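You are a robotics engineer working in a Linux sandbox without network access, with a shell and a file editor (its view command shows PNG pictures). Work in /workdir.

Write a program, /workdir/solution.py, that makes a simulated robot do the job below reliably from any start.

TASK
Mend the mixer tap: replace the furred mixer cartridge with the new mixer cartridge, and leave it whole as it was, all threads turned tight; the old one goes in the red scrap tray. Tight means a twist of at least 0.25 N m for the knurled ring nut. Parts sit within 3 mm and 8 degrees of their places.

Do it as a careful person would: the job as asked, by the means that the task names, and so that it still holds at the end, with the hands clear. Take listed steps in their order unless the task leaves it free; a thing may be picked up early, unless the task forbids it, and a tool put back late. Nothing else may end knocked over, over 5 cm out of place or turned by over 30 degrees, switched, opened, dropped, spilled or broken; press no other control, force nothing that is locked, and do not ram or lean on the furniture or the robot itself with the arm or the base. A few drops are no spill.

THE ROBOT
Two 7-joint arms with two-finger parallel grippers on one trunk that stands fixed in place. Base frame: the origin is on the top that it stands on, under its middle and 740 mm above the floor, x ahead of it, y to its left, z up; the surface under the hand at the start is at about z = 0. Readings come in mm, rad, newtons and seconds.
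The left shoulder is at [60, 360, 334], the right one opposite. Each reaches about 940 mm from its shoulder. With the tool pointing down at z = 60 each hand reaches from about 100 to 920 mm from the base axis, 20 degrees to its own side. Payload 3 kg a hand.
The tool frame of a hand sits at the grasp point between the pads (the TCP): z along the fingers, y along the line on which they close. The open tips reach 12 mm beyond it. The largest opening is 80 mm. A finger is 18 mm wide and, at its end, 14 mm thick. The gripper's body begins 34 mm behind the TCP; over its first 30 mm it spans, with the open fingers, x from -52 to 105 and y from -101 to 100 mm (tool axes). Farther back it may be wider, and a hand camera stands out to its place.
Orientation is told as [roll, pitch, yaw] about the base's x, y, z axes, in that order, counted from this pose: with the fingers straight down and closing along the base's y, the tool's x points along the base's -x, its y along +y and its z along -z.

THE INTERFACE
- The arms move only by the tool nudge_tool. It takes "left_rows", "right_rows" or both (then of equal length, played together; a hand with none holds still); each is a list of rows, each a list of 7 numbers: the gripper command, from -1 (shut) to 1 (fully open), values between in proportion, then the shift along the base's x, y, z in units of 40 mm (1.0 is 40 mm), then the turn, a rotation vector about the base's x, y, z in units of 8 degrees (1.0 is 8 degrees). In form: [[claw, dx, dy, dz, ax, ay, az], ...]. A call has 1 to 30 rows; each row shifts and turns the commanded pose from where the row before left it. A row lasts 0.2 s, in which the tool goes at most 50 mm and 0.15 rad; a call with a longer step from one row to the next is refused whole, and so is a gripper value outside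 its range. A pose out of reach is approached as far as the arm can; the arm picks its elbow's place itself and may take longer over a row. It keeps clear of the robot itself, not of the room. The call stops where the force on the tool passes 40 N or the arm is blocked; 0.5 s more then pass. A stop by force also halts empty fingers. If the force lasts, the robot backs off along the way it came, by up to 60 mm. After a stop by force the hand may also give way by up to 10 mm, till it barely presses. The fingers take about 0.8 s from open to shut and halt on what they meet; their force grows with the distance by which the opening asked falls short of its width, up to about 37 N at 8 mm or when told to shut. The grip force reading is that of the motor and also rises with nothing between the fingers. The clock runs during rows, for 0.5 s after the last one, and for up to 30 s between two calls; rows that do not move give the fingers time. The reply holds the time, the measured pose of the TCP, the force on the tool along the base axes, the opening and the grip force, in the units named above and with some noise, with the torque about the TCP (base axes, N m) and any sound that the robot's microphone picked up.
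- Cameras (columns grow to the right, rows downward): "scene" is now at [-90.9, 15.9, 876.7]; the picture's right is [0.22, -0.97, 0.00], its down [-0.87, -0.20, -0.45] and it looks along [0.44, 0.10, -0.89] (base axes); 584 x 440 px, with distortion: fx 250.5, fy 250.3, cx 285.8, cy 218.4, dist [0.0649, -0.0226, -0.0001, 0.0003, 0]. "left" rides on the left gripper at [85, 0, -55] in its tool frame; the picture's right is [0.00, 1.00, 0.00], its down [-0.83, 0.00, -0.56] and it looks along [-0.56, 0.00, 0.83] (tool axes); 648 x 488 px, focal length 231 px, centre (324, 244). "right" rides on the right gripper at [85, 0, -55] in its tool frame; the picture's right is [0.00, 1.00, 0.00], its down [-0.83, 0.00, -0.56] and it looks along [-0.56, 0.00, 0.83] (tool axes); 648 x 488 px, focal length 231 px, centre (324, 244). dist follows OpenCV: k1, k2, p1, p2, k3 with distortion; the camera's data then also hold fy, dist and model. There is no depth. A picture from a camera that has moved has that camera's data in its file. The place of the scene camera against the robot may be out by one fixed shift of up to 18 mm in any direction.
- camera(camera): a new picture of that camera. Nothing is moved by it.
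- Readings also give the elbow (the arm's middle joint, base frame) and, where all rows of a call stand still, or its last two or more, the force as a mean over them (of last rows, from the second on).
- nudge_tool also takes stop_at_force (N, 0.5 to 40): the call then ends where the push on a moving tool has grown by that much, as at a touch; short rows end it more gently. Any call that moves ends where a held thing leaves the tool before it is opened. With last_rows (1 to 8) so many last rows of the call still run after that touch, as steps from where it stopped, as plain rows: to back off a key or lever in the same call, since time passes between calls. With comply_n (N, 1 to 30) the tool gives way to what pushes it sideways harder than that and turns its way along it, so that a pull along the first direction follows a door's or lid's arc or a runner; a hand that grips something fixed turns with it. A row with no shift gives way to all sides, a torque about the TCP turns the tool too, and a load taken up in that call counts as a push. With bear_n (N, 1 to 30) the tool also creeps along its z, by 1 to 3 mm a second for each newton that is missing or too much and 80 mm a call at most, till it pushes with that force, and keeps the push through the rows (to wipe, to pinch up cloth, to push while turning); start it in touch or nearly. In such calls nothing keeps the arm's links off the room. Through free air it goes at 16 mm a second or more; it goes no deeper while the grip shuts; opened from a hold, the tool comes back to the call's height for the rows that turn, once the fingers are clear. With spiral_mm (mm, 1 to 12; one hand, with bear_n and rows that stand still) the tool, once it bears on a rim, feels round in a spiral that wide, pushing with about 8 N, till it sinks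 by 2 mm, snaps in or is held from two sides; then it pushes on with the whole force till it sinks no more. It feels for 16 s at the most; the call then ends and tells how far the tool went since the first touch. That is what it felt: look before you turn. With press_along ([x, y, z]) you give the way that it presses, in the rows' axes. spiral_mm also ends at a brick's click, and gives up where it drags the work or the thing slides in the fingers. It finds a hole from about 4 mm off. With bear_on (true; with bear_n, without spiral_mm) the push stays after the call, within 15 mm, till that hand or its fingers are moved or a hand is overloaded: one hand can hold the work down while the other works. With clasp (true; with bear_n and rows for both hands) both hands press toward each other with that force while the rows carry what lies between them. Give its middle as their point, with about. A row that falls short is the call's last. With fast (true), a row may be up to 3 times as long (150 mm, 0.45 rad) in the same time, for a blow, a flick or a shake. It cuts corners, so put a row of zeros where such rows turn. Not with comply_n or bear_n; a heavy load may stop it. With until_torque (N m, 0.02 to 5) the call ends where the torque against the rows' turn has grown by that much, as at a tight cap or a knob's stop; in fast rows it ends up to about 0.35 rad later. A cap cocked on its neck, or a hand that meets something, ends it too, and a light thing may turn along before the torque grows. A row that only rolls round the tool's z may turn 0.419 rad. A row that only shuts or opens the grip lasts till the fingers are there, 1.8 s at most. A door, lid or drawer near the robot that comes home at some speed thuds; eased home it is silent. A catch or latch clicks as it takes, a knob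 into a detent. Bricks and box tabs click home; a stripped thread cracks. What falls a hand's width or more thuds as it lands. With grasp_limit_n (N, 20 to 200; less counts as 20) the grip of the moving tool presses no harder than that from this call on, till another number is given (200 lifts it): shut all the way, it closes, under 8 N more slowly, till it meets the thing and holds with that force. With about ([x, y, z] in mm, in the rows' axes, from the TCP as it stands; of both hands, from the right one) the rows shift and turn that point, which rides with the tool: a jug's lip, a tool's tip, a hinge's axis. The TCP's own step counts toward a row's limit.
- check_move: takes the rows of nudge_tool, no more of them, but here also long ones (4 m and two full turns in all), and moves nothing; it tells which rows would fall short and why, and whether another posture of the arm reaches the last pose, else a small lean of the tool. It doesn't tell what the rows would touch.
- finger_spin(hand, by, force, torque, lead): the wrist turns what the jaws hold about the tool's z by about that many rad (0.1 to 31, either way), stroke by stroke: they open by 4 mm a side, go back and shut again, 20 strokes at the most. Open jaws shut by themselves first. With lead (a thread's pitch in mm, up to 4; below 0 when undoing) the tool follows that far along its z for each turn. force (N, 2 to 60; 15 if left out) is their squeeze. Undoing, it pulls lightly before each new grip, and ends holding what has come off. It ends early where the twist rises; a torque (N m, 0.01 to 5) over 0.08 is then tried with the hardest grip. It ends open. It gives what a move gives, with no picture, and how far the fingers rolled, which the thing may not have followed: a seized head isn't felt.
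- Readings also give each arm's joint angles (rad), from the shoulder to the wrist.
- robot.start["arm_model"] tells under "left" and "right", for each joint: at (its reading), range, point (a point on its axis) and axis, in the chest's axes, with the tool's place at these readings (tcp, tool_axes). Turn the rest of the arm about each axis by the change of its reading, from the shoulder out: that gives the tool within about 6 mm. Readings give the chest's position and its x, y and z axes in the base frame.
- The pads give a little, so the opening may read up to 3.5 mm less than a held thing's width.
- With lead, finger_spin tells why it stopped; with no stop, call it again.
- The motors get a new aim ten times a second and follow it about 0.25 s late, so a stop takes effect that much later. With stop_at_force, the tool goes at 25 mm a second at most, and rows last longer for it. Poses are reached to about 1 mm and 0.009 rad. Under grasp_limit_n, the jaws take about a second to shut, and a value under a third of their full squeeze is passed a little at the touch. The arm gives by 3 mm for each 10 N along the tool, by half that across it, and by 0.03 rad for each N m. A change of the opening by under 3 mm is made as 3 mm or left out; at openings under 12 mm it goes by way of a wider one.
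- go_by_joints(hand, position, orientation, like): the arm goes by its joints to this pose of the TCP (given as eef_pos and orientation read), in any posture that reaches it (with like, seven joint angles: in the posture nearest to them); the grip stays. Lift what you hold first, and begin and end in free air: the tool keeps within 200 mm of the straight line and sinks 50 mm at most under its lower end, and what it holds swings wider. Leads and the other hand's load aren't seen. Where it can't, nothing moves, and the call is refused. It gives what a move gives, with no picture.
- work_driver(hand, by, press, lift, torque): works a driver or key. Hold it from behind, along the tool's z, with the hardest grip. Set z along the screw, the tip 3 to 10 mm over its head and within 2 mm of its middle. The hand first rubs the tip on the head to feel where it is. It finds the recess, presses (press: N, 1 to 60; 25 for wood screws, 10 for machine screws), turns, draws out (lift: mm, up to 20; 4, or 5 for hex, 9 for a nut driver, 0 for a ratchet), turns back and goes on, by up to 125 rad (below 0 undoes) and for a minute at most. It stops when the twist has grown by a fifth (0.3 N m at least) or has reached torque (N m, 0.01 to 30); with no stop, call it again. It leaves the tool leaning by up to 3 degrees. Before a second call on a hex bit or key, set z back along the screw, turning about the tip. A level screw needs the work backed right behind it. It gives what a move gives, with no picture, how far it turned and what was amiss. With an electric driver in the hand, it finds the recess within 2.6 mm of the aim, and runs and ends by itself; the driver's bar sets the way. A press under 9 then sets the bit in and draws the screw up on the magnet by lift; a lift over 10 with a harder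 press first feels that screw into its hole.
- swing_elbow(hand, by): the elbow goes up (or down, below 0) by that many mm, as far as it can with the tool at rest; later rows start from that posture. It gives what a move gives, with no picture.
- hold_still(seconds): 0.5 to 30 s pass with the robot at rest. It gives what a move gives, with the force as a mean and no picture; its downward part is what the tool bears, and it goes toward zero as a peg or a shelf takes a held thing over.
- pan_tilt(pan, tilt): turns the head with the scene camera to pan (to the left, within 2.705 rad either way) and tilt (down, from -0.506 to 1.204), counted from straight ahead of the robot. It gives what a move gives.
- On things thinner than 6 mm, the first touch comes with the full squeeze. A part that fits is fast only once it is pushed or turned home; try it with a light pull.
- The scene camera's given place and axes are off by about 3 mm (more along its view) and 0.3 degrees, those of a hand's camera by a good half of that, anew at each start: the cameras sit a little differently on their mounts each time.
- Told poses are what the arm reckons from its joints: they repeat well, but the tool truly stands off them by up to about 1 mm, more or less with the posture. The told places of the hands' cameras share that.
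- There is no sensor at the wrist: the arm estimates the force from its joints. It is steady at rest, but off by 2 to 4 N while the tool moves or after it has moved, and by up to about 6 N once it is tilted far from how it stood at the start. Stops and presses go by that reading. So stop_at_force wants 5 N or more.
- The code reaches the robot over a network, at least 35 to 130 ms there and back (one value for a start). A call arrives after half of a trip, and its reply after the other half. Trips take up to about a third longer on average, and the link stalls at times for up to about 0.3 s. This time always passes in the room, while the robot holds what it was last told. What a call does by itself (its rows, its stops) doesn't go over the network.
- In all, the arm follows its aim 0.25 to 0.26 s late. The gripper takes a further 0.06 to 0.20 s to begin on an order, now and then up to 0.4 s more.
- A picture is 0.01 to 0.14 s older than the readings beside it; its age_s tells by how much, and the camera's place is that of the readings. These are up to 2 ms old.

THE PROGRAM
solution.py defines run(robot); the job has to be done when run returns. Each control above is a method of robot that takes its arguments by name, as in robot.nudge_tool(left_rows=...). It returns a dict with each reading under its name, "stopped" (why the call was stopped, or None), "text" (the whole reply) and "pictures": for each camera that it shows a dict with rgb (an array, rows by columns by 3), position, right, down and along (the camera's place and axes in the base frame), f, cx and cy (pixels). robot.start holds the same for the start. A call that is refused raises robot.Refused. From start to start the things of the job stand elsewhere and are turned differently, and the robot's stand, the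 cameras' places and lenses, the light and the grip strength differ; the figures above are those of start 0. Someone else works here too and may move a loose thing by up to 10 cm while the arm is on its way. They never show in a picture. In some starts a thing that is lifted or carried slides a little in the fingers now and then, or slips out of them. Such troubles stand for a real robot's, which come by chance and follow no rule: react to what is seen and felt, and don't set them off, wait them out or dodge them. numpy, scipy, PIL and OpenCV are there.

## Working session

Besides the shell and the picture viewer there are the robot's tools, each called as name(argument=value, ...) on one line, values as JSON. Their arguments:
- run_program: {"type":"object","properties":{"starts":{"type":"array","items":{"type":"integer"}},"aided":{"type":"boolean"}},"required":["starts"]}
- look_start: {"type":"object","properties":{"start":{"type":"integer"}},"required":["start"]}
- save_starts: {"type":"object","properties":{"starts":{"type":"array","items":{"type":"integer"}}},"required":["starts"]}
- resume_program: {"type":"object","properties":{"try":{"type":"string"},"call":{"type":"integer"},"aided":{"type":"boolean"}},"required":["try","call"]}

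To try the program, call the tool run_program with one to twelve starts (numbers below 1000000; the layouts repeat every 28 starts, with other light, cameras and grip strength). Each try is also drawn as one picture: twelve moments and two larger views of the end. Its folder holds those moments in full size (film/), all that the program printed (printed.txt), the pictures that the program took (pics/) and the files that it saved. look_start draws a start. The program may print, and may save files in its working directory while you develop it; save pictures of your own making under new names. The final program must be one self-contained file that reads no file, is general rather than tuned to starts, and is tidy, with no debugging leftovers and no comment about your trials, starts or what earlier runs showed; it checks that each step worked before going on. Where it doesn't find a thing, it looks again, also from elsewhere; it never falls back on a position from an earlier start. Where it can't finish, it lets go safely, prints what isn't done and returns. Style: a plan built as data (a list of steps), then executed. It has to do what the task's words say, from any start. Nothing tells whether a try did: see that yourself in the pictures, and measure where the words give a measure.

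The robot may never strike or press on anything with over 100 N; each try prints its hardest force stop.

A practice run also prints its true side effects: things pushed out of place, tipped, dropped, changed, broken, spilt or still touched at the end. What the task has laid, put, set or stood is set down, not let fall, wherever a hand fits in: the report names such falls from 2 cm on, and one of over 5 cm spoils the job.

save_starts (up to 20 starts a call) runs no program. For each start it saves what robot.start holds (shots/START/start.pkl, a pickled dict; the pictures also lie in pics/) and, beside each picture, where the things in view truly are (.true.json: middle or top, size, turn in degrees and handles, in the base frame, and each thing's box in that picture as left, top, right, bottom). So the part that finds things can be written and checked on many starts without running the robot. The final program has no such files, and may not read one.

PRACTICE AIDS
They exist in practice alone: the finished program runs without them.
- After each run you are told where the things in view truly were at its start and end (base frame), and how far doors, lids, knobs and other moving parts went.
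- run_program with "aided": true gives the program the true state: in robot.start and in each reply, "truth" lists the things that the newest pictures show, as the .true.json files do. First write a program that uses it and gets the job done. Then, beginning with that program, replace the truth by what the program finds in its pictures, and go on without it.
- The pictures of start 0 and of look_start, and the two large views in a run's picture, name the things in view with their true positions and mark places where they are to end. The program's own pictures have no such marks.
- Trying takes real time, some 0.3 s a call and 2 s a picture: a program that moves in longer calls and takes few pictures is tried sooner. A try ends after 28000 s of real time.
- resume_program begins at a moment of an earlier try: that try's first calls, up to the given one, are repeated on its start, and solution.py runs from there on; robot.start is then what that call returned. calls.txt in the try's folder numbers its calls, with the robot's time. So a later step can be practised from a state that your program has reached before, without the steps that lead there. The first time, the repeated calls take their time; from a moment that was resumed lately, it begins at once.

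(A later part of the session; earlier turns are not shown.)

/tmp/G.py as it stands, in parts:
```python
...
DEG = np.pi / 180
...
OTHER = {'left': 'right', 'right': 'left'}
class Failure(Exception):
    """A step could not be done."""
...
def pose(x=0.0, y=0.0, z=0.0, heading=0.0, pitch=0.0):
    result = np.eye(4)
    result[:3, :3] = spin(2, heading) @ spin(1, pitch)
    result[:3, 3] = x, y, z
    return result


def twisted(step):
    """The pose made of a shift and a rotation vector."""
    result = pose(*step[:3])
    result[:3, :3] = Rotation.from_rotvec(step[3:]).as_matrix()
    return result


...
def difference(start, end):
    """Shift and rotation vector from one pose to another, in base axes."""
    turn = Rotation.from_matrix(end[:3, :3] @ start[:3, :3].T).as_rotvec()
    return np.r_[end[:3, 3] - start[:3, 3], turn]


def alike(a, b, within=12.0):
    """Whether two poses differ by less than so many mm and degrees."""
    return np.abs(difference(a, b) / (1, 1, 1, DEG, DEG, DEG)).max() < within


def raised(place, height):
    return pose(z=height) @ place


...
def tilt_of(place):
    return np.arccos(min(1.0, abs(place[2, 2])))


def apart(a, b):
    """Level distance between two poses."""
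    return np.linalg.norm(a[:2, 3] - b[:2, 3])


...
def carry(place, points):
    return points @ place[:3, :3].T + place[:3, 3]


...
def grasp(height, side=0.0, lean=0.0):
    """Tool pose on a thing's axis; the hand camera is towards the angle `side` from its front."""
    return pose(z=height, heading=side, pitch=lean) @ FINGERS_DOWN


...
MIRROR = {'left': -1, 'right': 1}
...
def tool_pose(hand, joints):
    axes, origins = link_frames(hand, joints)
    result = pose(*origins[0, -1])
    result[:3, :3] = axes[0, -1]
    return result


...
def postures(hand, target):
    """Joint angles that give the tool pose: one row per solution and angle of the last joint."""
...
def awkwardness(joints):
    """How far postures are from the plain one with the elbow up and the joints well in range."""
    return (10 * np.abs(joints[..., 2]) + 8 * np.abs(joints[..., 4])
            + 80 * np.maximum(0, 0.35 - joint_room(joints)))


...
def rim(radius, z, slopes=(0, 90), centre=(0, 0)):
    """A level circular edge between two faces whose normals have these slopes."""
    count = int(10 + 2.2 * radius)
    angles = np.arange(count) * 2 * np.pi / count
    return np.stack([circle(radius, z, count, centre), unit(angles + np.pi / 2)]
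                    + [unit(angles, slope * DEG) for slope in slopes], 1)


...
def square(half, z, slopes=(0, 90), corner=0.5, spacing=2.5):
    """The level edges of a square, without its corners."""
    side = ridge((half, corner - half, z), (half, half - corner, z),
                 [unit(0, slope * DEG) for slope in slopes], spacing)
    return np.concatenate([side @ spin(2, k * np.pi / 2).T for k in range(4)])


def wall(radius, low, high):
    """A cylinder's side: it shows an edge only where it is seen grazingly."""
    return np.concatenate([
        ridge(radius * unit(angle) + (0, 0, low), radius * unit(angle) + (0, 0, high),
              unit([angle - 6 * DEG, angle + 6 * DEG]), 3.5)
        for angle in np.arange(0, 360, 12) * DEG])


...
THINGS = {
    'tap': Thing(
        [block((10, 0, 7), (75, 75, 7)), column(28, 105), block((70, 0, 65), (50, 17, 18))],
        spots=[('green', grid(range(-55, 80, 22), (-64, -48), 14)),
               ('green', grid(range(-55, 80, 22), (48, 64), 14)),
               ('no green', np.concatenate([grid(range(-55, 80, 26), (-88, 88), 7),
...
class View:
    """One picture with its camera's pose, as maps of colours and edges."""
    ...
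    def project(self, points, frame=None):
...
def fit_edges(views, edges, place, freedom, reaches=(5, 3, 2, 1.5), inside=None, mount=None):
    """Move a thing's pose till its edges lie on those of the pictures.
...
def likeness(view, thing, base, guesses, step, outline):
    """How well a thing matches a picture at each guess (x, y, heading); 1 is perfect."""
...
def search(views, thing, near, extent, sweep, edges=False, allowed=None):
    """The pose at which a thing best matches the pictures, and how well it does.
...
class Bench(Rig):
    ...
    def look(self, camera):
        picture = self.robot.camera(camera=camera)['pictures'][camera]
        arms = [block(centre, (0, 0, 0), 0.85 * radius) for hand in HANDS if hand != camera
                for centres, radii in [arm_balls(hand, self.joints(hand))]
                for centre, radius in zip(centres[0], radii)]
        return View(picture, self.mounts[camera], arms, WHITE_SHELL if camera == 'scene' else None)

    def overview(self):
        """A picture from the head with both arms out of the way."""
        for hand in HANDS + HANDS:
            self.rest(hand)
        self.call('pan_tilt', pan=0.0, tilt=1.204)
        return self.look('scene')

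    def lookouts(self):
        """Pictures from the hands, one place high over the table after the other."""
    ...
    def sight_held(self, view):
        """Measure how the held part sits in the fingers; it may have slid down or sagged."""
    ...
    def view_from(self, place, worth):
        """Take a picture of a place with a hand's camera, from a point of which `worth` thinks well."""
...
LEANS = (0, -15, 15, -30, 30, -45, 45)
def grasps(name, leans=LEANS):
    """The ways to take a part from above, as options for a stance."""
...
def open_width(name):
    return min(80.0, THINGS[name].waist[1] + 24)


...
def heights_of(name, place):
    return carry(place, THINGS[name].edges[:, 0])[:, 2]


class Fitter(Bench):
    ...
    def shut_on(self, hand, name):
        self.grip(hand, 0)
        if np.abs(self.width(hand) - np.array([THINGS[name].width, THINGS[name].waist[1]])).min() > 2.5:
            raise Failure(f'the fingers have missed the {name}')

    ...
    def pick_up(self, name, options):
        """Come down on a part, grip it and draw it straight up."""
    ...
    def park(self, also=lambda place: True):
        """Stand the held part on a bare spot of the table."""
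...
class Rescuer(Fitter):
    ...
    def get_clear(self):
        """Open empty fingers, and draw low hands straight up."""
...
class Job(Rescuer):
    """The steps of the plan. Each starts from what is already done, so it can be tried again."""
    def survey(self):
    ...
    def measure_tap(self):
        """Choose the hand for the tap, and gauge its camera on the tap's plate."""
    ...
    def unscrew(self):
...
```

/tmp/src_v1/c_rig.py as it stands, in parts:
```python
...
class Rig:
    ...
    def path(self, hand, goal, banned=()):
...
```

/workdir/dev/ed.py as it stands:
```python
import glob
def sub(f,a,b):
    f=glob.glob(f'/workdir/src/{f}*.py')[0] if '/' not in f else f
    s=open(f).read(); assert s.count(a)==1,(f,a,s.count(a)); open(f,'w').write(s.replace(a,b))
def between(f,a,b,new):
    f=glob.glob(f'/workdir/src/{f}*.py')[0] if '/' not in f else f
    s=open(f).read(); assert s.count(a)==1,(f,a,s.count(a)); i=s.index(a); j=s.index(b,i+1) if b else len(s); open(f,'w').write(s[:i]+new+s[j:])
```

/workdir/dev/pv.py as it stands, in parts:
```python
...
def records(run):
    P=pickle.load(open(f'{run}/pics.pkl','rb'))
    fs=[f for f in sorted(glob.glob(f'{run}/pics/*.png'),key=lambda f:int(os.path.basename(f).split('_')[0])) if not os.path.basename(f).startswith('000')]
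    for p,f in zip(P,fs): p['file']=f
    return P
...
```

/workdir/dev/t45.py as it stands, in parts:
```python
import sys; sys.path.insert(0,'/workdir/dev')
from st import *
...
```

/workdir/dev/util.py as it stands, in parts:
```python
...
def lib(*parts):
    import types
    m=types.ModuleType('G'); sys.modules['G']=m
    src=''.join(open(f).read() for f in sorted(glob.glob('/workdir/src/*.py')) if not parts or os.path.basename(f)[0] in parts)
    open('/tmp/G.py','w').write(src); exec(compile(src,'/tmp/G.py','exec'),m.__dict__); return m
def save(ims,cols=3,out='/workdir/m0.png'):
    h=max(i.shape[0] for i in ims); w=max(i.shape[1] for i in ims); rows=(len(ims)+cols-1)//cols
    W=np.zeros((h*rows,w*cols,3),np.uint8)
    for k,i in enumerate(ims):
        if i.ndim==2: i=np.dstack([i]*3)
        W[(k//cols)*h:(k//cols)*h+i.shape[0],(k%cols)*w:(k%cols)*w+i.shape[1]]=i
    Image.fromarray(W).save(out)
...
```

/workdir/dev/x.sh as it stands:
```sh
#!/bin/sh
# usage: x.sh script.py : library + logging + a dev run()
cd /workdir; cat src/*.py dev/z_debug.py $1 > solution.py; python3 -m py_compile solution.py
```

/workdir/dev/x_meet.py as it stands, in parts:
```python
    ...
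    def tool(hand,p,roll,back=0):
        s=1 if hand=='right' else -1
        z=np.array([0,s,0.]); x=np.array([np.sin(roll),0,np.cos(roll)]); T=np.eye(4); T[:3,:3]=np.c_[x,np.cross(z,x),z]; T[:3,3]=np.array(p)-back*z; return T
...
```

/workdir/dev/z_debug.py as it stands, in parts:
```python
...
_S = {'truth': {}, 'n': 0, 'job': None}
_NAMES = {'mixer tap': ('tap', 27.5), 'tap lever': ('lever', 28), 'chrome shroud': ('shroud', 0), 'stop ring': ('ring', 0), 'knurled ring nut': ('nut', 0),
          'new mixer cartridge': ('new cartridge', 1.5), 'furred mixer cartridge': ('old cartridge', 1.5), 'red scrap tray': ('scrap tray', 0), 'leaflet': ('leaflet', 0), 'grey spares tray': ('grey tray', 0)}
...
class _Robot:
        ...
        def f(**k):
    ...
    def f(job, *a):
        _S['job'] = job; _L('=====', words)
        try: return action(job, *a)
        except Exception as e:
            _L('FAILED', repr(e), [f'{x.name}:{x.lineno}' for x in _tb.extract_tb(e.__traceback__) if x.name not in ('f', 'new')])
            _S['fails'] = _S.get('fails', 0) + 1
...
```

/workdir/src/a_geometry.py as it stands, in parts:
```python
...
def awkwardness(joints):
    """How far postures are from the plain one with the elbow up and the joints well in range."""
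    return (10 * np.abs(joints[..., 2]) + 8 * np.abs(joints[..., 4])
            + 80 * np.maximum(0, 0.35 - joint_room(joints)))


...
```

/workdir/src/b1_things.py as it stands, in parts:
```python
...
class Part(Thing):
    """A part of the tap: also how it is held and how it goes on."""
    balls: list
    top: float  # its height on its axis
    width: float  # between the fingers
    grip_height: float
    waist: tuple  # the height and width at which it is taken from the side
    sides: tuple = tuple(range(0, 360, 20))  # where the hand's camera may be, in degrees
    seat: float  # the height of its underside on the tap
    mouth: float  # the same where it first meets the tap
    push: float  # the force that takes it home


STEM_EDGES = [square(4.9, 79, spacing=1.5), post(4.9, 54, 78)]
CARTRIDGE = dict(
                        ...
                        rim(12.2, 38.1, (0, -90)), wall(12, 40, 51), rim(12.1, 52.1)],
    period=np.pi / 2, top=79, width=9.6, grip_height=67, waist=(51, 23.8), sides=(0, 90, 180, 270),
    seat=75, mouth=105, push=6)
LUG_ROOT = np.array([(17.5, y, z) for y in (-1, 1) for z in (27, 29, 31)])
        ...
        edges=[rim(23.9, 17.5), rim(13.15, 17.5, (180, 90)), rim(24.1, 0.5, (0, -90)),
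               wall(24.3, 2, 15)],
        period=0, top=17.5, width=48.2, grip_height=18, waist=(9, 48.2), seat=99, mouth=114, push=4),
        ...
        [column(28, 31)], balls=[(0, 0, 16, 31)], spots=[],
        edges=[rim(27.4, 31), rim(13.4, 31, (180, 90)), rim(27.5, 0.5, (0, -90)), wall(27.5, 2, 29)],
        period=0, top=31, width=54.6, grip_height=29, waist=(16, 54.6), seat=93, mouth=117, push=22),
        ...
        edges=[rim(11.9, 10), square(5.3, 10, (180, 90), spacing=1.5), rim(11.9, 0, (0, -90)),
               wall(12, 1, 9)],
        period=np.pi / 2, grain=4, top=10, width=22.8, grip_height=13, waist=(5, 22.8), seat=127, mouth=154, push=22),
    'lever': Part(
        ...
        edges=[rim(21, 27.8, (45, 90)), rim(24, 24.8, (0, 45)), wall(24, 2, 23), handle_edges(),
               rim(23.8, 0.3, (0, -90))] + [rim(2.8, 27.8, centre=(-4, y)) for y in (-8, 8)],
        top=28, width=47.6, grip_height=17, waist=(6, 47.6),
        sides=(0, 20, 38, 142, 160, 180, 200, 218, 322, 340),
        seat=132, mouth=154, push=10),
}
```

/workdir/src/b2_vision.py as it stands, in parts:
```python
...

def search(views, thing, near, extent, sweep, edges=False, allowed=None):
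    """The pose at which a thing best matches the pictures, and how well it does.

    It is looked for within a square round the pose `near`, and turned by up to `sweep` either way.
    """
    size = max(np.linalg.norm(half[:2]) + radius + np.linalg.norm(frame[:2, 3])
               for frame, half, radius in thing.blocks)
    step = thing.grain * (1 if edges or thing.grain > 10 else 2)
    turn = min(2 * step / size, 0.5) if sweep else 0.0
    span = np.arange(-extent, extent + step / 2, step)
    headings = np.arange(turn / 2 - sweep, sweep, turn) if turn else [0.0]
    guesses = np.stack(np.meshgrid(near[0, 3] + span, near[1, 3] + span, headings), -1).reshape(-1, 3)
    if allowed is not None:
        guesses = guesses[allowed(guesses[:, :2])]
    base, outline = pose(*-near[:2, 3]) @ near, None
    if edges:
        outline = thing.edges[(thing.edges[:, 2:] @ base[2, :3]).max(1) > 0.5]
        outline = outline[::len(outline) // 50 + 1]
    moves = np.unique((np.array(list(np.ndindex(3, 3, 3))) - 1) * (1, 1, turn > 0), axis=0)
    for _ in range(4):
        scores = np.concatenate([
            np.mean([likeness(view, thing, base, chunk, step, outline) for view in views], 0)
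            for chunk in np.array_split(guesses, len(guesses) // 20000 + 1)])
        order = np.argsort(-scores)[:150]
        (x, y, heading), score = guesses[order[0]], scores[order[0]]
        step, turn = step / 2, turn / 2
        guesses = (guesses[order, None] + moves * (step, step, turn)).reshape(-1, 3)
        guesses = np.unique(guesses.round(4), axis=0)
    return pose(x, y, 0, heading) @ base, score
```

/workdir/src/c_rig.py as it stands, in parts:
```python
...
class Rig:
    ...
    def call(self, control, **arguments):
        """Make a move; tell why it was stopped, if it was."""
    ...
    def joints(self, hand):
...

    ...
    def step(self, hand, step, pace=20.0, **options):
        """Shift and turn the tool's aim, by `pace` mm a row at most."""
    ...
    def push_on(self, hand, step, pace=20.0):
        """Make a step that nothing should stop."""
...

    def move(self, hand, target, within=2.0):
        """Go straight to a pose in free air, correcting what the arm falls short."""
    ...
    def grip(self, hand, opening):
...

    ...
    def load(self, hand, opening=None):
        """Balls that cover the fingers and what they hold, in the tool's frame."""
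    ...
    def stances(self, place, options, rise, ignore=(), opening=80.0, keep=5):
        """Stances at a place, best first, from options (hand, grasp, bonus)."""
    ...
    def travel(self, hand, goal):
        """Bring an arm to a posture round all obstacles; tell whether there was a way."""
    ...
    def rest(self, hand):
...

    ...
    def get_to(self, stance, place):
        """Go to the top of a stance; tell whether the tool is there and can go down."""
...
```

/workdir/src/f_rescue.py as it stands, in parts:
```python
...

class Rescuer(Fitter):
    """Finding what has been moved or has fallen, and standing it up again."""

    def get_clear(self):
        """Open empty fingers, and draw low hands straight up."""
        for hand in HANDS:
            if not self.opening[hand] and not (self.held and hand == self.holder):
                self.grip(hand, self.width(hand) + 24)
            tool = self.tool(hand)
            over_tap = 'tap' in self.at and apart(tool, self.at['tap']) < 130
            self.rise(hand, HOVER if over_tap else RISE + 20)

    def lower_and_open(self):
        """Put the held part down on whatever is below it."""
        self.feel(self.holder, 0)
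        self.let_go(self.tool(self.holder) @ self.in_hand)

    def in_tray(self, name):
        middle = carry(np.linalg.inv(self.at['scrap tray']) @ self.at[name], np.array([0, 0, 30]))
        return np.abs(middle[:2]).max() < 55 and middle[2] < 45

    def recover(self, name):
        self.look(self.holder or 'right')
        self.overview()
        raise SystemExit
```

```bash
cd /workdir && cat > /tmp/e.py <<'E'
import sys; sys.path.insert(0,'/workdir/dev')
from ed import *
sub('a_','''    return (10 * np.abs(joints[..., 2]) + 8 * np.abs(joints[..., 4])
''','''    return (10 * np.abs(joints[..., 2]) + 8 * np.abs(joints[..., 4]) + 25 * np.maximum(0, -0.6 - joints[..., 1])
''')
sub('f_','''class Rescuer(Fitter):''','''MEETING = pose(450, 0, 480)  # where a part goes from one hand to the other
UPSIDE_DOWN = twisted((0, 0, 0, np.pi, 0, 0))


class Rescuer(Fitter):''')
sub('f_','''    def recover(self, name):''','''    def hand_over(self, holds):
        """Pass the held part to the other hand, which takes it from the far end with crossed fingers."""
        name, giver, taker = self.held, self.holder, OTHER[self.holder]
        hold = min(holds, key=lambda hold: abs((self.in_hand @ hold)[1, 1]))
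        level, plans = MEETING @ twisted((0, 0, 0, -MIRROR[giver] * np.pi / 2, 0, 0)), []
        for roll in np.arange(12) * 30 * DEG:
            give = level @ pose(heading=roll)
            both = postures(giver, give), postures(taker, give @ self.in_hand @ hold @ pose(z=-150))
            if all(map(len, both)):
                plans.append([joints[awkwardness(joints).argmin()] for joints in both])
        ours, theirs = min(plans, key=lambda plan: awkwardness(np.array(plan)).sum())
        self.grip(taker, open_width(name))
        if not (self.rest(taker) and self.travel(giver, ours) and self.travel(taker, theirs)):
            raise Failure('the hands cannot meet')
        self.move(taker, self.tool(giver) @ self.in_hand @ hold @ pose(z=-70))
        self.sight_held(self.look(taker))
        place = self.tool(giver) @ self.in_hand
        try:
            self.move(taker, place @ hold @ pose(z=-40), 1)
            self.step(taker, difference(self.tool(taker), place @ hold), 4, stop_at_force=9)
            if not alike(self.tool(taker), place @ hold, 4):
                raise Failure(f'the other hand does not get round the {name}')
            self.shut_on(taker, name)
            self.hold(taker, name, place)
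        finally:
            empty = OTHER[self.holder]
            self.grip(empty, open_width(name))
            self.push_on(empty, -150 * self.tool(empty)[:3, 2])
        self.rest(empty)

    def recover(self, name):''')
E
python3 /tmp/e.py; cat > dev/x_under.py <<'E'
def run(robot):
    R=_Robot(robot); job=Job(R); _S['job']=job; job.survey(); job.measure_tap()
    for name in ('lever','ring','shroud','nut'):
        job.unscrew() if name=='nut' else job.pick_up(name,grasps(name,LEANS[:1]))
        top=THINGS[name].top; h={'lever':25,'ring':13,'shroud':29,'nut':18}[name]
        flip=pose(z=top)@UPSIDE_DOWN
        job.hand_over([flip@grasp(h,s*DEG) for s in ((90,270) if name=='lever' else range(0,360,10))])
        real=job.in_hand.copy(); job.in_hand=job.in_hand@flip
        sh,si=job.sight_held,job.sight; job.sight_held=job.sight=lambda *a:0
        job.park(); job.sight_held,job.sight=sh,si
        job.at[name]=job.at[name]@np.linalg.inv(flip)
        P=pose(*job.at[name][:2,3]); eyes=[]
        for k in range(3):
            v=job.view_from(P,lambda eye:1+min([np.linalg.norm(eye-e) for e in eyes]+[200])/3); eyes.append(v.frame[:3,3]-P[:3,3])
    job.overview()
E
./dev/x.sh dev/x_under.py
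```

```text
(no output)
```

run_program(starts=[20], aided=true)

```text
start 20: the program crashed; ended at 507 s after 266 calls; force stops 0; side effects: none; picture: runs/032_start20/film.png
truly, at the start (base frame, mm): mixer tap middle [200.0, 135.0, 53.0], turned -97.0 degrees; new mixer cartridge middle [268.0, 361.0, 44.0], turned -59.0 degrees; tap lever middle [200.0, 135.0, 150.0], turned -97.0 degrees; chrome shroud middle [228.0, 131.0, 109.0], turned -97.0 degrees; red scrap tray top [234.0, -51.0, 4.0], turned -84.0 degrees; leaflet middle [464.0, 125.0, 133.0], turned -89.0 degrees; grey spares tray middle [270.0, 362.0, 6.0], turned -59.0 degrees
truly, at the end (base frame, mm): mixer tap middle [201.0, 134.0, 53.0], turned -97.0 degrees; new mixer cartridge middle [273.0, 386.0, 44.0], turned -44.0 degrees; stop ring middle [460.0, 453.0, 5.0], turned -31.0 degrees; tap lever middle [276.0, -208.0, 14.0], turned 120.0 degrees; knurled ring nut middle [242.0, 340.0, 17.0], turned -51.0 degrees; chrome shroud middle [458.0, 552.0, 16.0], turned 30.0 degrees; furred mixer cartridge middle [227.0, 131.0, 115.0], turned -97.0 degrees; red scrap tray top [234.0, -51.0, 4.0], turned -84.0 degrees; leaflet middle [464.0, 125.0, 133.0], turned -89.0 degrees; red scrap tray middle [234.0, -51.0, 15.0], turned -84.0 degrees; grey spares tray middle [269.0, 362.0, 6.0], turned -59.0 degrees
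Traceback (most recent call last):
  File "solution.py", line 1886, in run
    job.hand_over([flip@grasp(h,s*DEG) for s in ((90,270) if name=='lever' else range(0,360,10))])
    ~~~~~~~~~~~~~^^^^^^^^^^^^^^^^^^^^^^^^^^^^^^^^^^^^^^^^^^^^^^^^^^^^^^^^^^^^^^^^^^^^^^^^^^^^^^^^^
  File "solution.py", line 1560, in hand_over
    if not (self.rest(taker) and self.travel(giver, ours) and self.travel(taker, theirs)):
                                 ~~~~~~~~~~~^^^^^^^^^^^^^
  File "solution.py", line 1025, in travel
    if not self.glide(hand, *leg):
           ~~~~~~~~~~^^^^^^^^^^^^
  File "solution.py", line 1008, in glide
    if self.call('go_by_joints', hand=hand, position=target[:3, 3].tolist(),
       ~~~~~~~~~^^^^^^^^^^^^^^^^^^^^^^^^^^^^^^^^^^^^^^^^^^^^^^^^^^^^^^^^^^^^
  File "solution.py", line 804, in call
    raise Failure(f'the {name} has left the fingers')
<run_path>.Failure: the nut has left the fingers
```

```bash
cd /workdir && grep -v "      fit\|      search" runs/032_start20/log.txt | sed 's/r\[[ 0.-]*\]//; s/nudge //; s/stop_at_force/saf/' | tr -s ' ' | cut -c1-175 > /tmp/l; sed -n '/^#4[2-9]/,/^#70/p' /tmp/l | head -36; tail -7 /tmp/l; grep -n "PIC" /tmp/l | cut -d' ' -f1-3 | tr '\n' ' ' | sed 's/[0-9]*:#//g; s/PIC //g'
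```

```text
#42 go_by l -> t78.4 p[234.9 696.8 682.3] o[-14.61 -21.03 -3.21] F[-1.4 -0.8 -0.7] M0.25 w72.0 q[-1.23 -0.27 -0.09 1.47 0.44 2.1 -1.23] 
#43 go_by l -> t80.1 p[404. 574.9 624.3] o[-14.73 -44.69 -39.59] F[-2.2 -0.9 -0.8] M0.39 w72.0 q[-0.8 -0.32 -0.13 1.79 0.76 1.93 -1.53] 
#44 go_by l -> t82.5 p[450.2 164.6 480.5] o[ 89.61 -82.39 -179.62] F[-0.2 -1.5 -0.3] M0.14 w72.0 q[ 0.12 -0.43 -0.13 2.54 1.52 1.54 -2.25] 
#45 l g72 d[ -0.01 -80.3 -0.11] r[ 0.06 -0. 0.02] n5 -> t84.1 p[450. 83.7 480.6] o[ 89.09 -82.39 -179.11] F[-1. 0.2 -1.3] M0.33 w72.0 
#46 PIC left tap(227,132,0,h-187,t0) new c(269,362,4,h-149,t0) lever(480,-28,453,h-268,t90) shrou(228,131,93,h-187,t0) scrap(234,-51,0,h-174,t0) leafl(464,125,0,h-179,t0)
 sight_held in hand [ 1.23 1.1 14.84] ERR lever: -30.3 43.0 28.6 -83.7 tilt 90 2.2s
#47 l g72 d[ -0.44 -31.67 0.16] r[-1.33 -0.03 0.42] n2 -> t87.6 p[450.3 51.6 480.2] o[ 96.37 -82.39 173.89] F[-1.1 -0.9 -0.2] M0.44 w72.0 
#48 l g72 d[-0.62 0.26 0.4 ] r[-0.22 -0.05 0.29] n1 -> t88.5 p[448.9 51.8 481.6] o[100.32 -82.33 170.11] F[-0.7 -1.7 -0.4] M0.35 w72.0 
#49 l g72 d[ 0.85 -39.76 0.1 ] r[ 0.17 -0.1 0.35] n10 saf=9 -> t91.1 p[450.5 12.9 481.4] o[ 99.92 -82.33 171.03] F[ 0.2 -0.4 -0.8] M0.05 w72.0 
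#50 l g0 d[0. 0. 0.] n1 -> t92.9 p[450.7 13. 481.5] o[ 96.72 -82.28 174.18] F[-0.2 -0.6 -0.1] M0.22 w47.2 
#51 r g72 d[0. 0. 0.] n1 -> t94.1 p[450.3 0.3 480.1] o[89.9 30.02 0.23] F[ 2.4 -0.3 2.8] M0.25 w71.6 
#52 r g72 d[ 0.73 -150. 0.23] n8 -> t96.4 p[ 450.5 -149.5 479.7] o[90.01 30.02 0. ] F[3.6 0.3 2.2] M0.35 w71.6 
#53 go_by r -> t98.2 p[ 491.7 -407.7 581.4] o[ 66.58 -1.2 -15.7 ] F[1.9 0.3 3. ] M0.34 w71.6 q[-0.36 -0.37 -0.18 2.08 1.06 1.72 -0.26] 
#54 go_by r -> t100.0 p[ 401.1 -590.9 633.7] o[ 44.29 -10.2 -23.89] F[1.4 0.1 2.6] M0.14 w71.6 q[-0.82 -0.32 -0.13 1.76 0.74 1.91 -0.41] 
#55 go_by r -> t102.5 p[ -51.3 -664.4 779.9] o[ 0. 0. -63.88] F[ 2.7 -0.7 0.5] M0.03 w71.6 q[-1.82 -0.2 -0.07 1. -0.02 2.34 -0.79] 
>> park
#56 l g0 d[ -75.22 -101.53 0. ] r[ 18.52 -53.44 -52.58] n10 -> t106.4 p[375.1 -89.4 481.6] o[ 47.04 -30.83 163.01] F[-2.1 -1.4 1.5] M0.13 w47.2 
#57 l g0 d[ -75.22 -101.53 -385.15] r[ 18.52 -53.44 -52.58] n21 -> t111.3 p[ 299.8 -190.2 96.1] o[ 0.4 0.06 119.92] F[-1.6 0.2 0.9] M0.21 w47.2 
 get_to True left side -60 lean 0 merit 27 at [300.0 -190.0 0.0 h0.0 t0.0] 0.2s
#59 PIC left tap(227,132,0,h-187,t0) new c(269,362,4,h-149,t0) lever(254,-221,62,h31,t175) shrou(228,131,93,h-187,t0) scrap(234,-51,0,h-174,t0) leafl(464,125,0,h-179,t0)
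>> set_down
#60 l g0 d[ 0.22 -0.04 -40.15] r[-0.05 -0.24 0.03] n3 -> t112.9 p[ 300.2 -190.3 56.1] o[ 0. 0.29 119.81] F[-1.7 -0.4 0.8] M0.21 w47.1 
#61 l g0 d[ 0. 0. -37.15] n10 saf=7.0 -> t115.3 p[ 301.2 -190.8 35.5] o[ 0.63 0.29 119.92] F[-1.4 0.1 0.7] M0.19 w47.0 STOP stopped in row 9 (left hand): the force on the tool
#62 l g0 d[ 0. 0. -16.55] n5 saf=7.0 -> t116.6 p[ 300.3 -191.3 35.5] o[ 0.57 0.29 119.58] F[-0.2 0.5 0.6] M0.13 w47.0 STOP stopped in row 3 (left hand): the force on the tool 
#63 l g72 d[0. 0. 0.] n1 -> t117.8 p[ 300. -190.5 35.6] o[ 0. 0.23 119.58] F[ 0. -0.5 2.1] M0.14 w72.0 
#64 l g72 d[ 0. 0. 100.35] n6 -> t119.7 p[ 299.7 -189.8 135. ] o[ 0. 0.23 119.58] F[-0.8 -1.3 -0.2] M0.05 w72.0 
#65 PIC left tap(227,132,0,h-187,t0) new c(269,362,4,h-149,t0) lever(252,-222,-8,h30,t176) shrou(228,131,93,h-187,t0) scrap(234,-51,0,h-174,t0) leafl(464,125,0,h-179,t0)
#66 go_by l -> t122.2 p[ 313.2 -197.6 144.5] o[ -0.11 0. 150.29] F[-0.6 -1.2 0.2] M0.15 w72.0 q[ 1.1 0.44 0.04 1.98 -0.03 0.72 -2.49] 
 get_to True left side -30 lean 0 merit 102 at [300.0 -190.0 0.0 h0.0 t0.0] 0.0s
#68 PIC left tap(227,132,0,h-187,t0) new c(269,362,4,h-149,t0) lever(252,-222,-8,h30,t176) shrou(228,131,93,h-187,t0) scrap(234,-51,0,h-174,t0) leafl(464,125,0,h-179,t0)
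#69 go_by l -> t128.8 p[ 286.9 -183. 145.4] o[ -0.23 0. -30.08] F[-1. -0.1 -0.3] M0.07 w72.0 q[ 1.21 0.38 -0.04 2.08 0.03 0.68 0.63] 
 get_to True left side 150 lean 0 merit 96 at [300.0 -190.0 0.0 h0.0 t0.0] 0.1s
#71 PIC left tap(227,132,0,h-187,t0) new c(269,362,4,h-149,t0) lever(252,-222,-8,h30,t176) shrou(228,131,93,h-187,t0) scrap(234,-51,0,h-174,t0) leafl(464,125,0,h-179,t0)
#72 go_by l -> t133.3 p[ 337.6 -125.4 134.6] o[ 0.11 -0.23 -119.98] F[ 0.1 -1. 0.3] M0.13 w72.0 q[ 1.02 0.33 0.03 2.19 -0.02 0.62 -1.03] 
 get_to True left side 60 lean 0 merit 92 at [300.0 -190.0 0.0 h0.0 t0.0] 0.0s
#74 PIC left tap(227,132,0,h-187,t0) new c(269,362,4,h-149,t0) lever(252,-222,-8,h30,t176) shrou(228,131,93,h-187,t0) scrap(234,-51,0,h-174,t0) leafl(464,125,0,h-179,t0)
#260 r g0 d[ 0. 0. 35.] n9 -> t493.0 p[228.9 129.5 167.8] o[ 0. 0. 131.67] F[ 1. -0.3 0.4] M-0.03 w48.2 
#261 r g0 d[ 0. 0. 47.2] n3 -> t494.4 p[228.5 129.4 214.8] o[ 0. 0.11 131.67] F[2.5 0.9 1.2] M-0.09 w48.2 
#262 l g72 d[0. 0. 0.] n1 -> t495.6 p[569.5 550.4 134.8] o[ 0.29 0. -109.89] F[-1.5 -0.7 1.9] M0.12 w72.0 
#263 go_by l -> t499.1 p[489.2 429.3 649.5] o[ 2.23 -7.51 -102.1 ] F[-0.8 -1.1 0.8] M0.11 w72.0 q[ 0.11 -0.24 -0.27 1.49 0.08 1.89 -1.91] 
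#264 go_by l -> t500.9 p[373.7 620.5 694.6] o[ -0.23 -5.39 -52.48] F[ 0.5 -1.1 -0.4] M-0.14 w72.0 q[-0.47 -0.23 -0.21 1.34 0.05 2.03 -1.57] 
#265 go_by l -> t504.0 p[-51. 664.1 780.2] o[ 0.17 0. 64.29] F[ 0.6 -1.5 0.5] M0.05 w72.0 q[-1.75 -0.2 -0.12 1. -0.04 2.34 -0.77] 
#266 go_by r -> t507.1 p[311.9 75.3 290.6] o[-37.01 -19.02 154.99] F[ 2.1 -0.5 2.1] M0.13 w0.0 q[ 0.92 -0.22 0.15 2.58 1.24 0.35 -2.61] heard: thud STOP stopped (right hand): 
8 scene 14 right 16 right 18 right 20 right 23 right 25 right 27 right 30 right 32 right 46 left 59 left 65 left 68 left 71 left 74 left 82 right 84 right 102 left 114 left 120 left 123 left 126 left 130 left 136 right 138 right 155 left 167 left 173 left 176 left 179 left 182 left 188 right 190 right 216 right 218 right 248 right 250 right 
```

```bash
cd /workdir && python3 - <<'E'
import sys; sys.path.insert(0,'dev')
from pv import *
G=lib(); ims=[]
P={p['n']:p for p in records('runs/032_start20')}
for name,ns in (('lever',(46,65,68,74)),('ring',(102,120,123,126)),('shroud',(155,173,176,179))):
  for n in ns:
    p=P[n]; d=load(p['file']); v=G.View(d,p['mount'])
    if p['held']: pl=G.tool_pose('right',p['q']['right'])@p['in_hand']
    else: pl=P[ns[2]]['at'][name]
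    half=45 if name=='ring' else 70
    c=np.clip(v.project(G.carry(pl,np.array([[0,0,G.THINGS[name].top/2]])))[0].astype(int),half,v.size-half); o=c-half
    ims.append(cv2.resize(d['rgb'][o[1]:o[1]+2*half,o[0]:o[0]+2*half],(340,340),interpolation=cv2.INTER_CUBIC))
save(ims,4)
print([t for t in P[68]['truth'] if 'lever' in t['name']],[t for t in P[123]['truth'] if 'stop' in t['name']])
E
```

```text
[{'name': 'tap lever', 'centre': [276.0, -208.0, 14.0], 'size': [48.0, 104.0, 36.0], 'yaw': 120.0, 'tilt': 176, 'foot_top_z': [-8.0, 36.0]}] [{'name': 'stop ring', 'centre': [460.0, 453.0, 5.0], 'size': [24.0, 24.0, 10.0], 'yaw': -31.0, 'tilt': 180, 'foot_top_z': [0.0, 10.0]}]
```

View /workdir/m0.png

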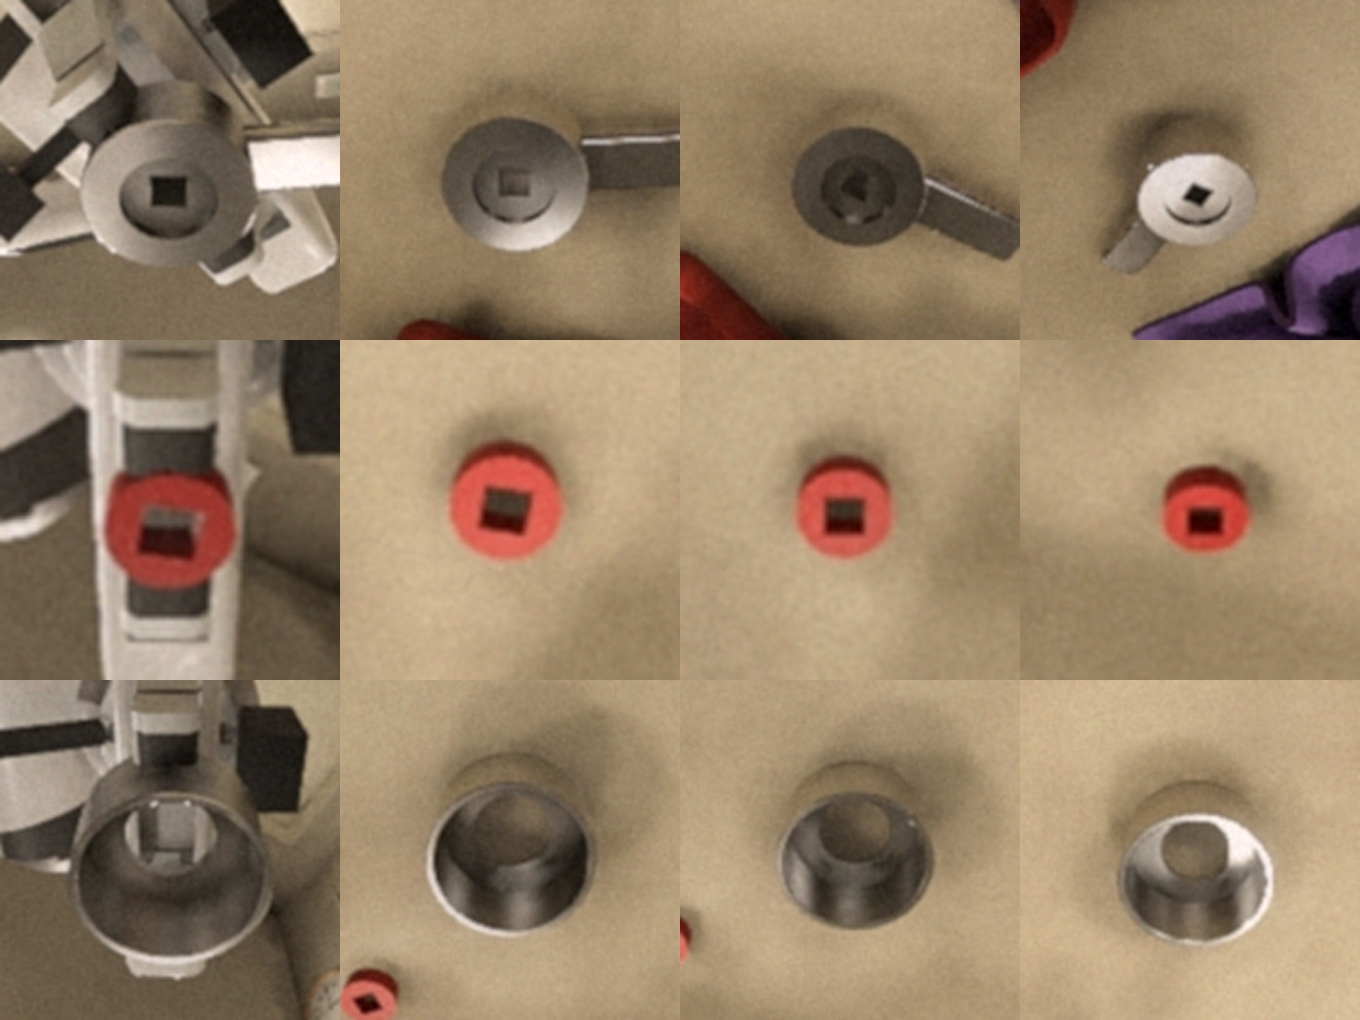

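```bash
cd /workdir && cat > /tmp/e.py <<'E'
import sys; sys.path.insert(0,'/workdir/dev')
from ed import *
sub('b1',"""    sides: tuple = tuple(range(0, 360, 20))  # where the hand's camera may be, in degrees
""","""    sides: tuple = tuple(range(0, 360, 20))  # where the hand's camera may be, in degrees
    lies: tuple = ((180, 0), (90, 0))  # its roll and pitch when it has fallen over, in degrees
    tipping: float = 48.0  # how far the hand leans to stand it up from its side, in degrees
""")
sub('b1',"STEM_EDGES = [","ABOVE, BELOW = (75, 105), (-75, -105)  # the faces of an edge that shows from that side only\nROLLED = ((90, 0), (90, 30), (90, 60))\nSTEM_EDGES = [")
sub('b1',"""waist=(51, 23.8), sides=(0, 90, 180, 270),
    seat=75,""","""waist=(52, 23.8), sides=(0, 90, 180, 270),
    lies=ROLLED, tipping=72, seat=75,""")
sub('b1',"wall(24.3, 2, 15)],","wall(24.3, 2, 15), rim(21, 0, BELOW), rim(13.15, 14.5, BELOW)],")
sub('b1',"wall(27.5, 2, 29)],","wall(27.5, 2, 29),\n               rim(25.3, 0, BELOW), rim(13.4, 29.5, BELOW)],")
sub('b1',"""wall(12, 1, 9)],
        period=np.pi / 2, grain=4,""","""wall(12, 1, 9), square(5.3, 0, BELOW, spacing=1.5)],
        period=np.pi / 2, grain=4, lies=ROLLED,""")
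sub('b1',"""rim(23.8, 0.3, (0, -90))] + [rim(2.8, 27.8, centre=(-4, y)) for y in (-8, 8)],""","""rim(23.8, 0.3, (0, -90)), rim(13, 0, BELOW), square(5.3, 5.5, BELOW, spacing=1.5)]
        + [rim(2.8, 27.8, ABOVE, (-4, y)) for y in (-8, 8)],""")
sub('b1',"""218, 322, 340),
""","""218, 322, 340), lies=((180, -4.5), (90, 9), (-90, 9)),
""")
sub('b2','''def search(views, thing, near, extent, sweep, edges=False, allowed=None):''','''def search(views, thing, near, extent, sweep, edges=False, allowed=None):''')
between('b2','''    base, outline = pose(*-near[:2, 3]) @ near, None''','''    moves = np.unique''','''    base, outlines = pose(*-near[:2, 3]) @ near, [None] * len(views)
    if edges:
        upper = thing.edges[(thing.edges[:, 2:] @ base[2, :3]).max(1) > 0.5]
        outlines = [upper if sweep or extent > 60 else view.outline(thing.edges, near)[0] for view in views]
        outlines = [outline[::len(outline) // 50 + 1] if len(outline) else upper for outline in outlines]
''')
sub('b2','''likeness(view, thing, base, chunk, step, outline) for view in views], 0)''','''likeness(view, thing, base, chunk, step, outline)
                     for view, outline in zip(views, outlines)], 0)''')
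E
python3 /tmp/e.py; cat > dev/t46.py <<'E'
import sys,time; sys.path.insert(0,'dev')
from pv import *
G=lib(); DEG=G.DEG
def rests(name):
    for roll,pitch in ((0,0),*G.THINGS[name].lies):
        place=G.pose(pitch=pitch*DEG)@G.twisted((0,0,0,roll*DEG,0,0))@G.pose(z=-G.THINGS[name].top/2)
        yield G.raised(place,-G.heights_of(name,place).min())
def match(name,views,near):
    T=G.THINGS[name]; out=[]
    for r,rest in enumerate(rests(name)):
        turns=np.arange(24)*15*DEG if r and G.tilt_of(rest)>.5 or name=='lever' else np.arange(6)*15*DEG if T.period else [0]
        found=[G.search(views,T,G.pose(*near,z,a)@rest,30,0,True) for z in (2,14) for a in turns]
        for pl,s in sorted(found,key=lambda f:-f[1])[:2]:
            p,_,q=G.fit_edges(views,T.edges,pl,(4,4,4,.08,.08,.15),(6,4,2,1.5)); out.append((q,s,r,p))
    return sorted(out,key=lambda o:-o[0])
if __name__=='__main__':
  P={p['n']:p for p in records('runs/032_start20')}
  for name,ns in (('lever',(68,71,74)),('ring',(120,123,126)),('shroud',(173,176,179))):
    views=[G.View(load(P[n]['file']),P[n]['mount']) for n in ns]; t=time.time()
    out=match(name,views,P[ns[1]]['at'][name][:2,3]+(8,-9))
    print(name,f'{time.time()-t:.0f}s',' | '.join(f'q{q:.2f} s{s:.2f} r{r} {p[:3,3].round()}' for q,s,r,p in out))
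E
OMP_NUM_THREADS=1 python3 dev/t46.py
```

```text
lever 38s q0.51 s0.93 r1 [ 301. -192.   31.] | q0.40 s0.60 r1 [ 301. -192.   31.] | q0.34 s0.50 r0 [ 300. -193.    5.] | q0.28 s0.41 r2 [ 311. -204.   25.] | q0.28 s0.49 r3 [ 286. -169.   28.] | q0.27 s0.52 r0 [ 294. -185.    1.] | q0.23 s0.40 r2 [ 310. -217.   30.] | q0.23 s0.45 r3 [ 300. -179.   26.]
ring 24s q0.85 s1.15 r0 [459. 454.   1.] | q0.83 s1.10 r0 [459. 454.   1.] | q0.47 s0.61 r1 [450. 459.  14.] | q0.39 s0.62 r1 [453. 465.   8.] | q0.38 s0.64 r3 [453. 465.   9.] | q0.30 s0.68 r2 [469. 470.   9.] | q0.29 s0.64 r3 [468. 467.   5.] | q0.25 s0.64 r2 [446. 460.  12.]
shroud 8s q0.62 s1.05 r1 [457. 553.  33.] | q0.47 s0.72 r0 [458. 553.   1.] | q0.30 s0.46 r2 [470. 542.  28.] | q0.28 s0.55 r1 [454. 558.  43.] | q0.26 s0.45 r0 [454. 561.   9.] | q0.25 s0.43 r2 [458. 562.  30.]
```

```bash
cd /workdir && cat > dev/x_drops.py <<'E'
def run(robot):
    R=_Robot(robot); job=Job(R); _S['job']=job; job.survey(); job.measure_tap()
    rng=np.random.default_rng(int(abs(job.at['tap'][0,3]*100))); out=[]
    def centre(name):
        for p in _S['pics'][::-1][:2]:
            for t in p['truth']:
                if t['name'] in _NAMES and _NAMES[t['name']][0]==name: return t
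    for name in ('lever','ring','shroud','nut','old cartridge','new cartridge'):
        try:
            job.missed=[]
            job.unscrew() if name=='nut' else job.pick_up(name,grasps(name,LEANS[:1] if name!='new cartridge' else LEANS))
            hand=job.holder
            for k in range(30):
                P=pose(*(job.at['tap'][:2,3]+rng.uniform((-20,-330),(260,150))),rng.uniform(120,230))
                if apart(P,job.at['tap'])<70: continue
                lean=rng.choice([0,20,-30,-45,-60,-75])*DEG
                st=job.stances(P,[(hand,grasp(0,s*DEG,lean),0) for s in range(0,360,30)],10)
                if st and st[0].merit>5 and job.get_to(st[0],P): break
            job.astray[name]=job.tool(hand)@job.in_hand; job.held=None; job.grip(hand,80); job.call('hold_still',seconds=2)
        except Failure as e:
            print(name,e)
            if name not in job.astray: break
            job.get_clear()
        lost=job.astray.pop(name); rec=dict(name=name,lost=lost,close=[]); out.append(rec)
        try:
            job.view_from(pose(*lost[:2,3],110),lambda eye:50-abs(np.hypot(*eye[:2])-100)); rec['above']=_S['n']
        except Failure: pass
        job.overview(); rec['scene']=_S['n']; t=centre(name); rec['truth']=t; print(name,lost[:3,3].round(),t and (t['centre'],t.get('tilt')))
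        if t:
            P=pose(*(np.array(t['centre'][:2])+rng.normal(0,8,2))); eyes=[]
            try:
                for k in range(3):
                    v=job.view_from(P,lambda eye:1+min([np.linalg.norm(eye-e) for e in eyes]+[200])/3); eyes.append(v.frame[:3,3]-P[:3,3]); rec['close'].append(_S['n'])
            except Failure: pass
            job.at[name]=pose(*t['centre'][:2])
        _pickle.dump(out,open('drops.pkl','wb'))
    for v in job.lookouts(): pass
E
./dev/x.sh dev/x_drops.py
```

```text
(no output)
```

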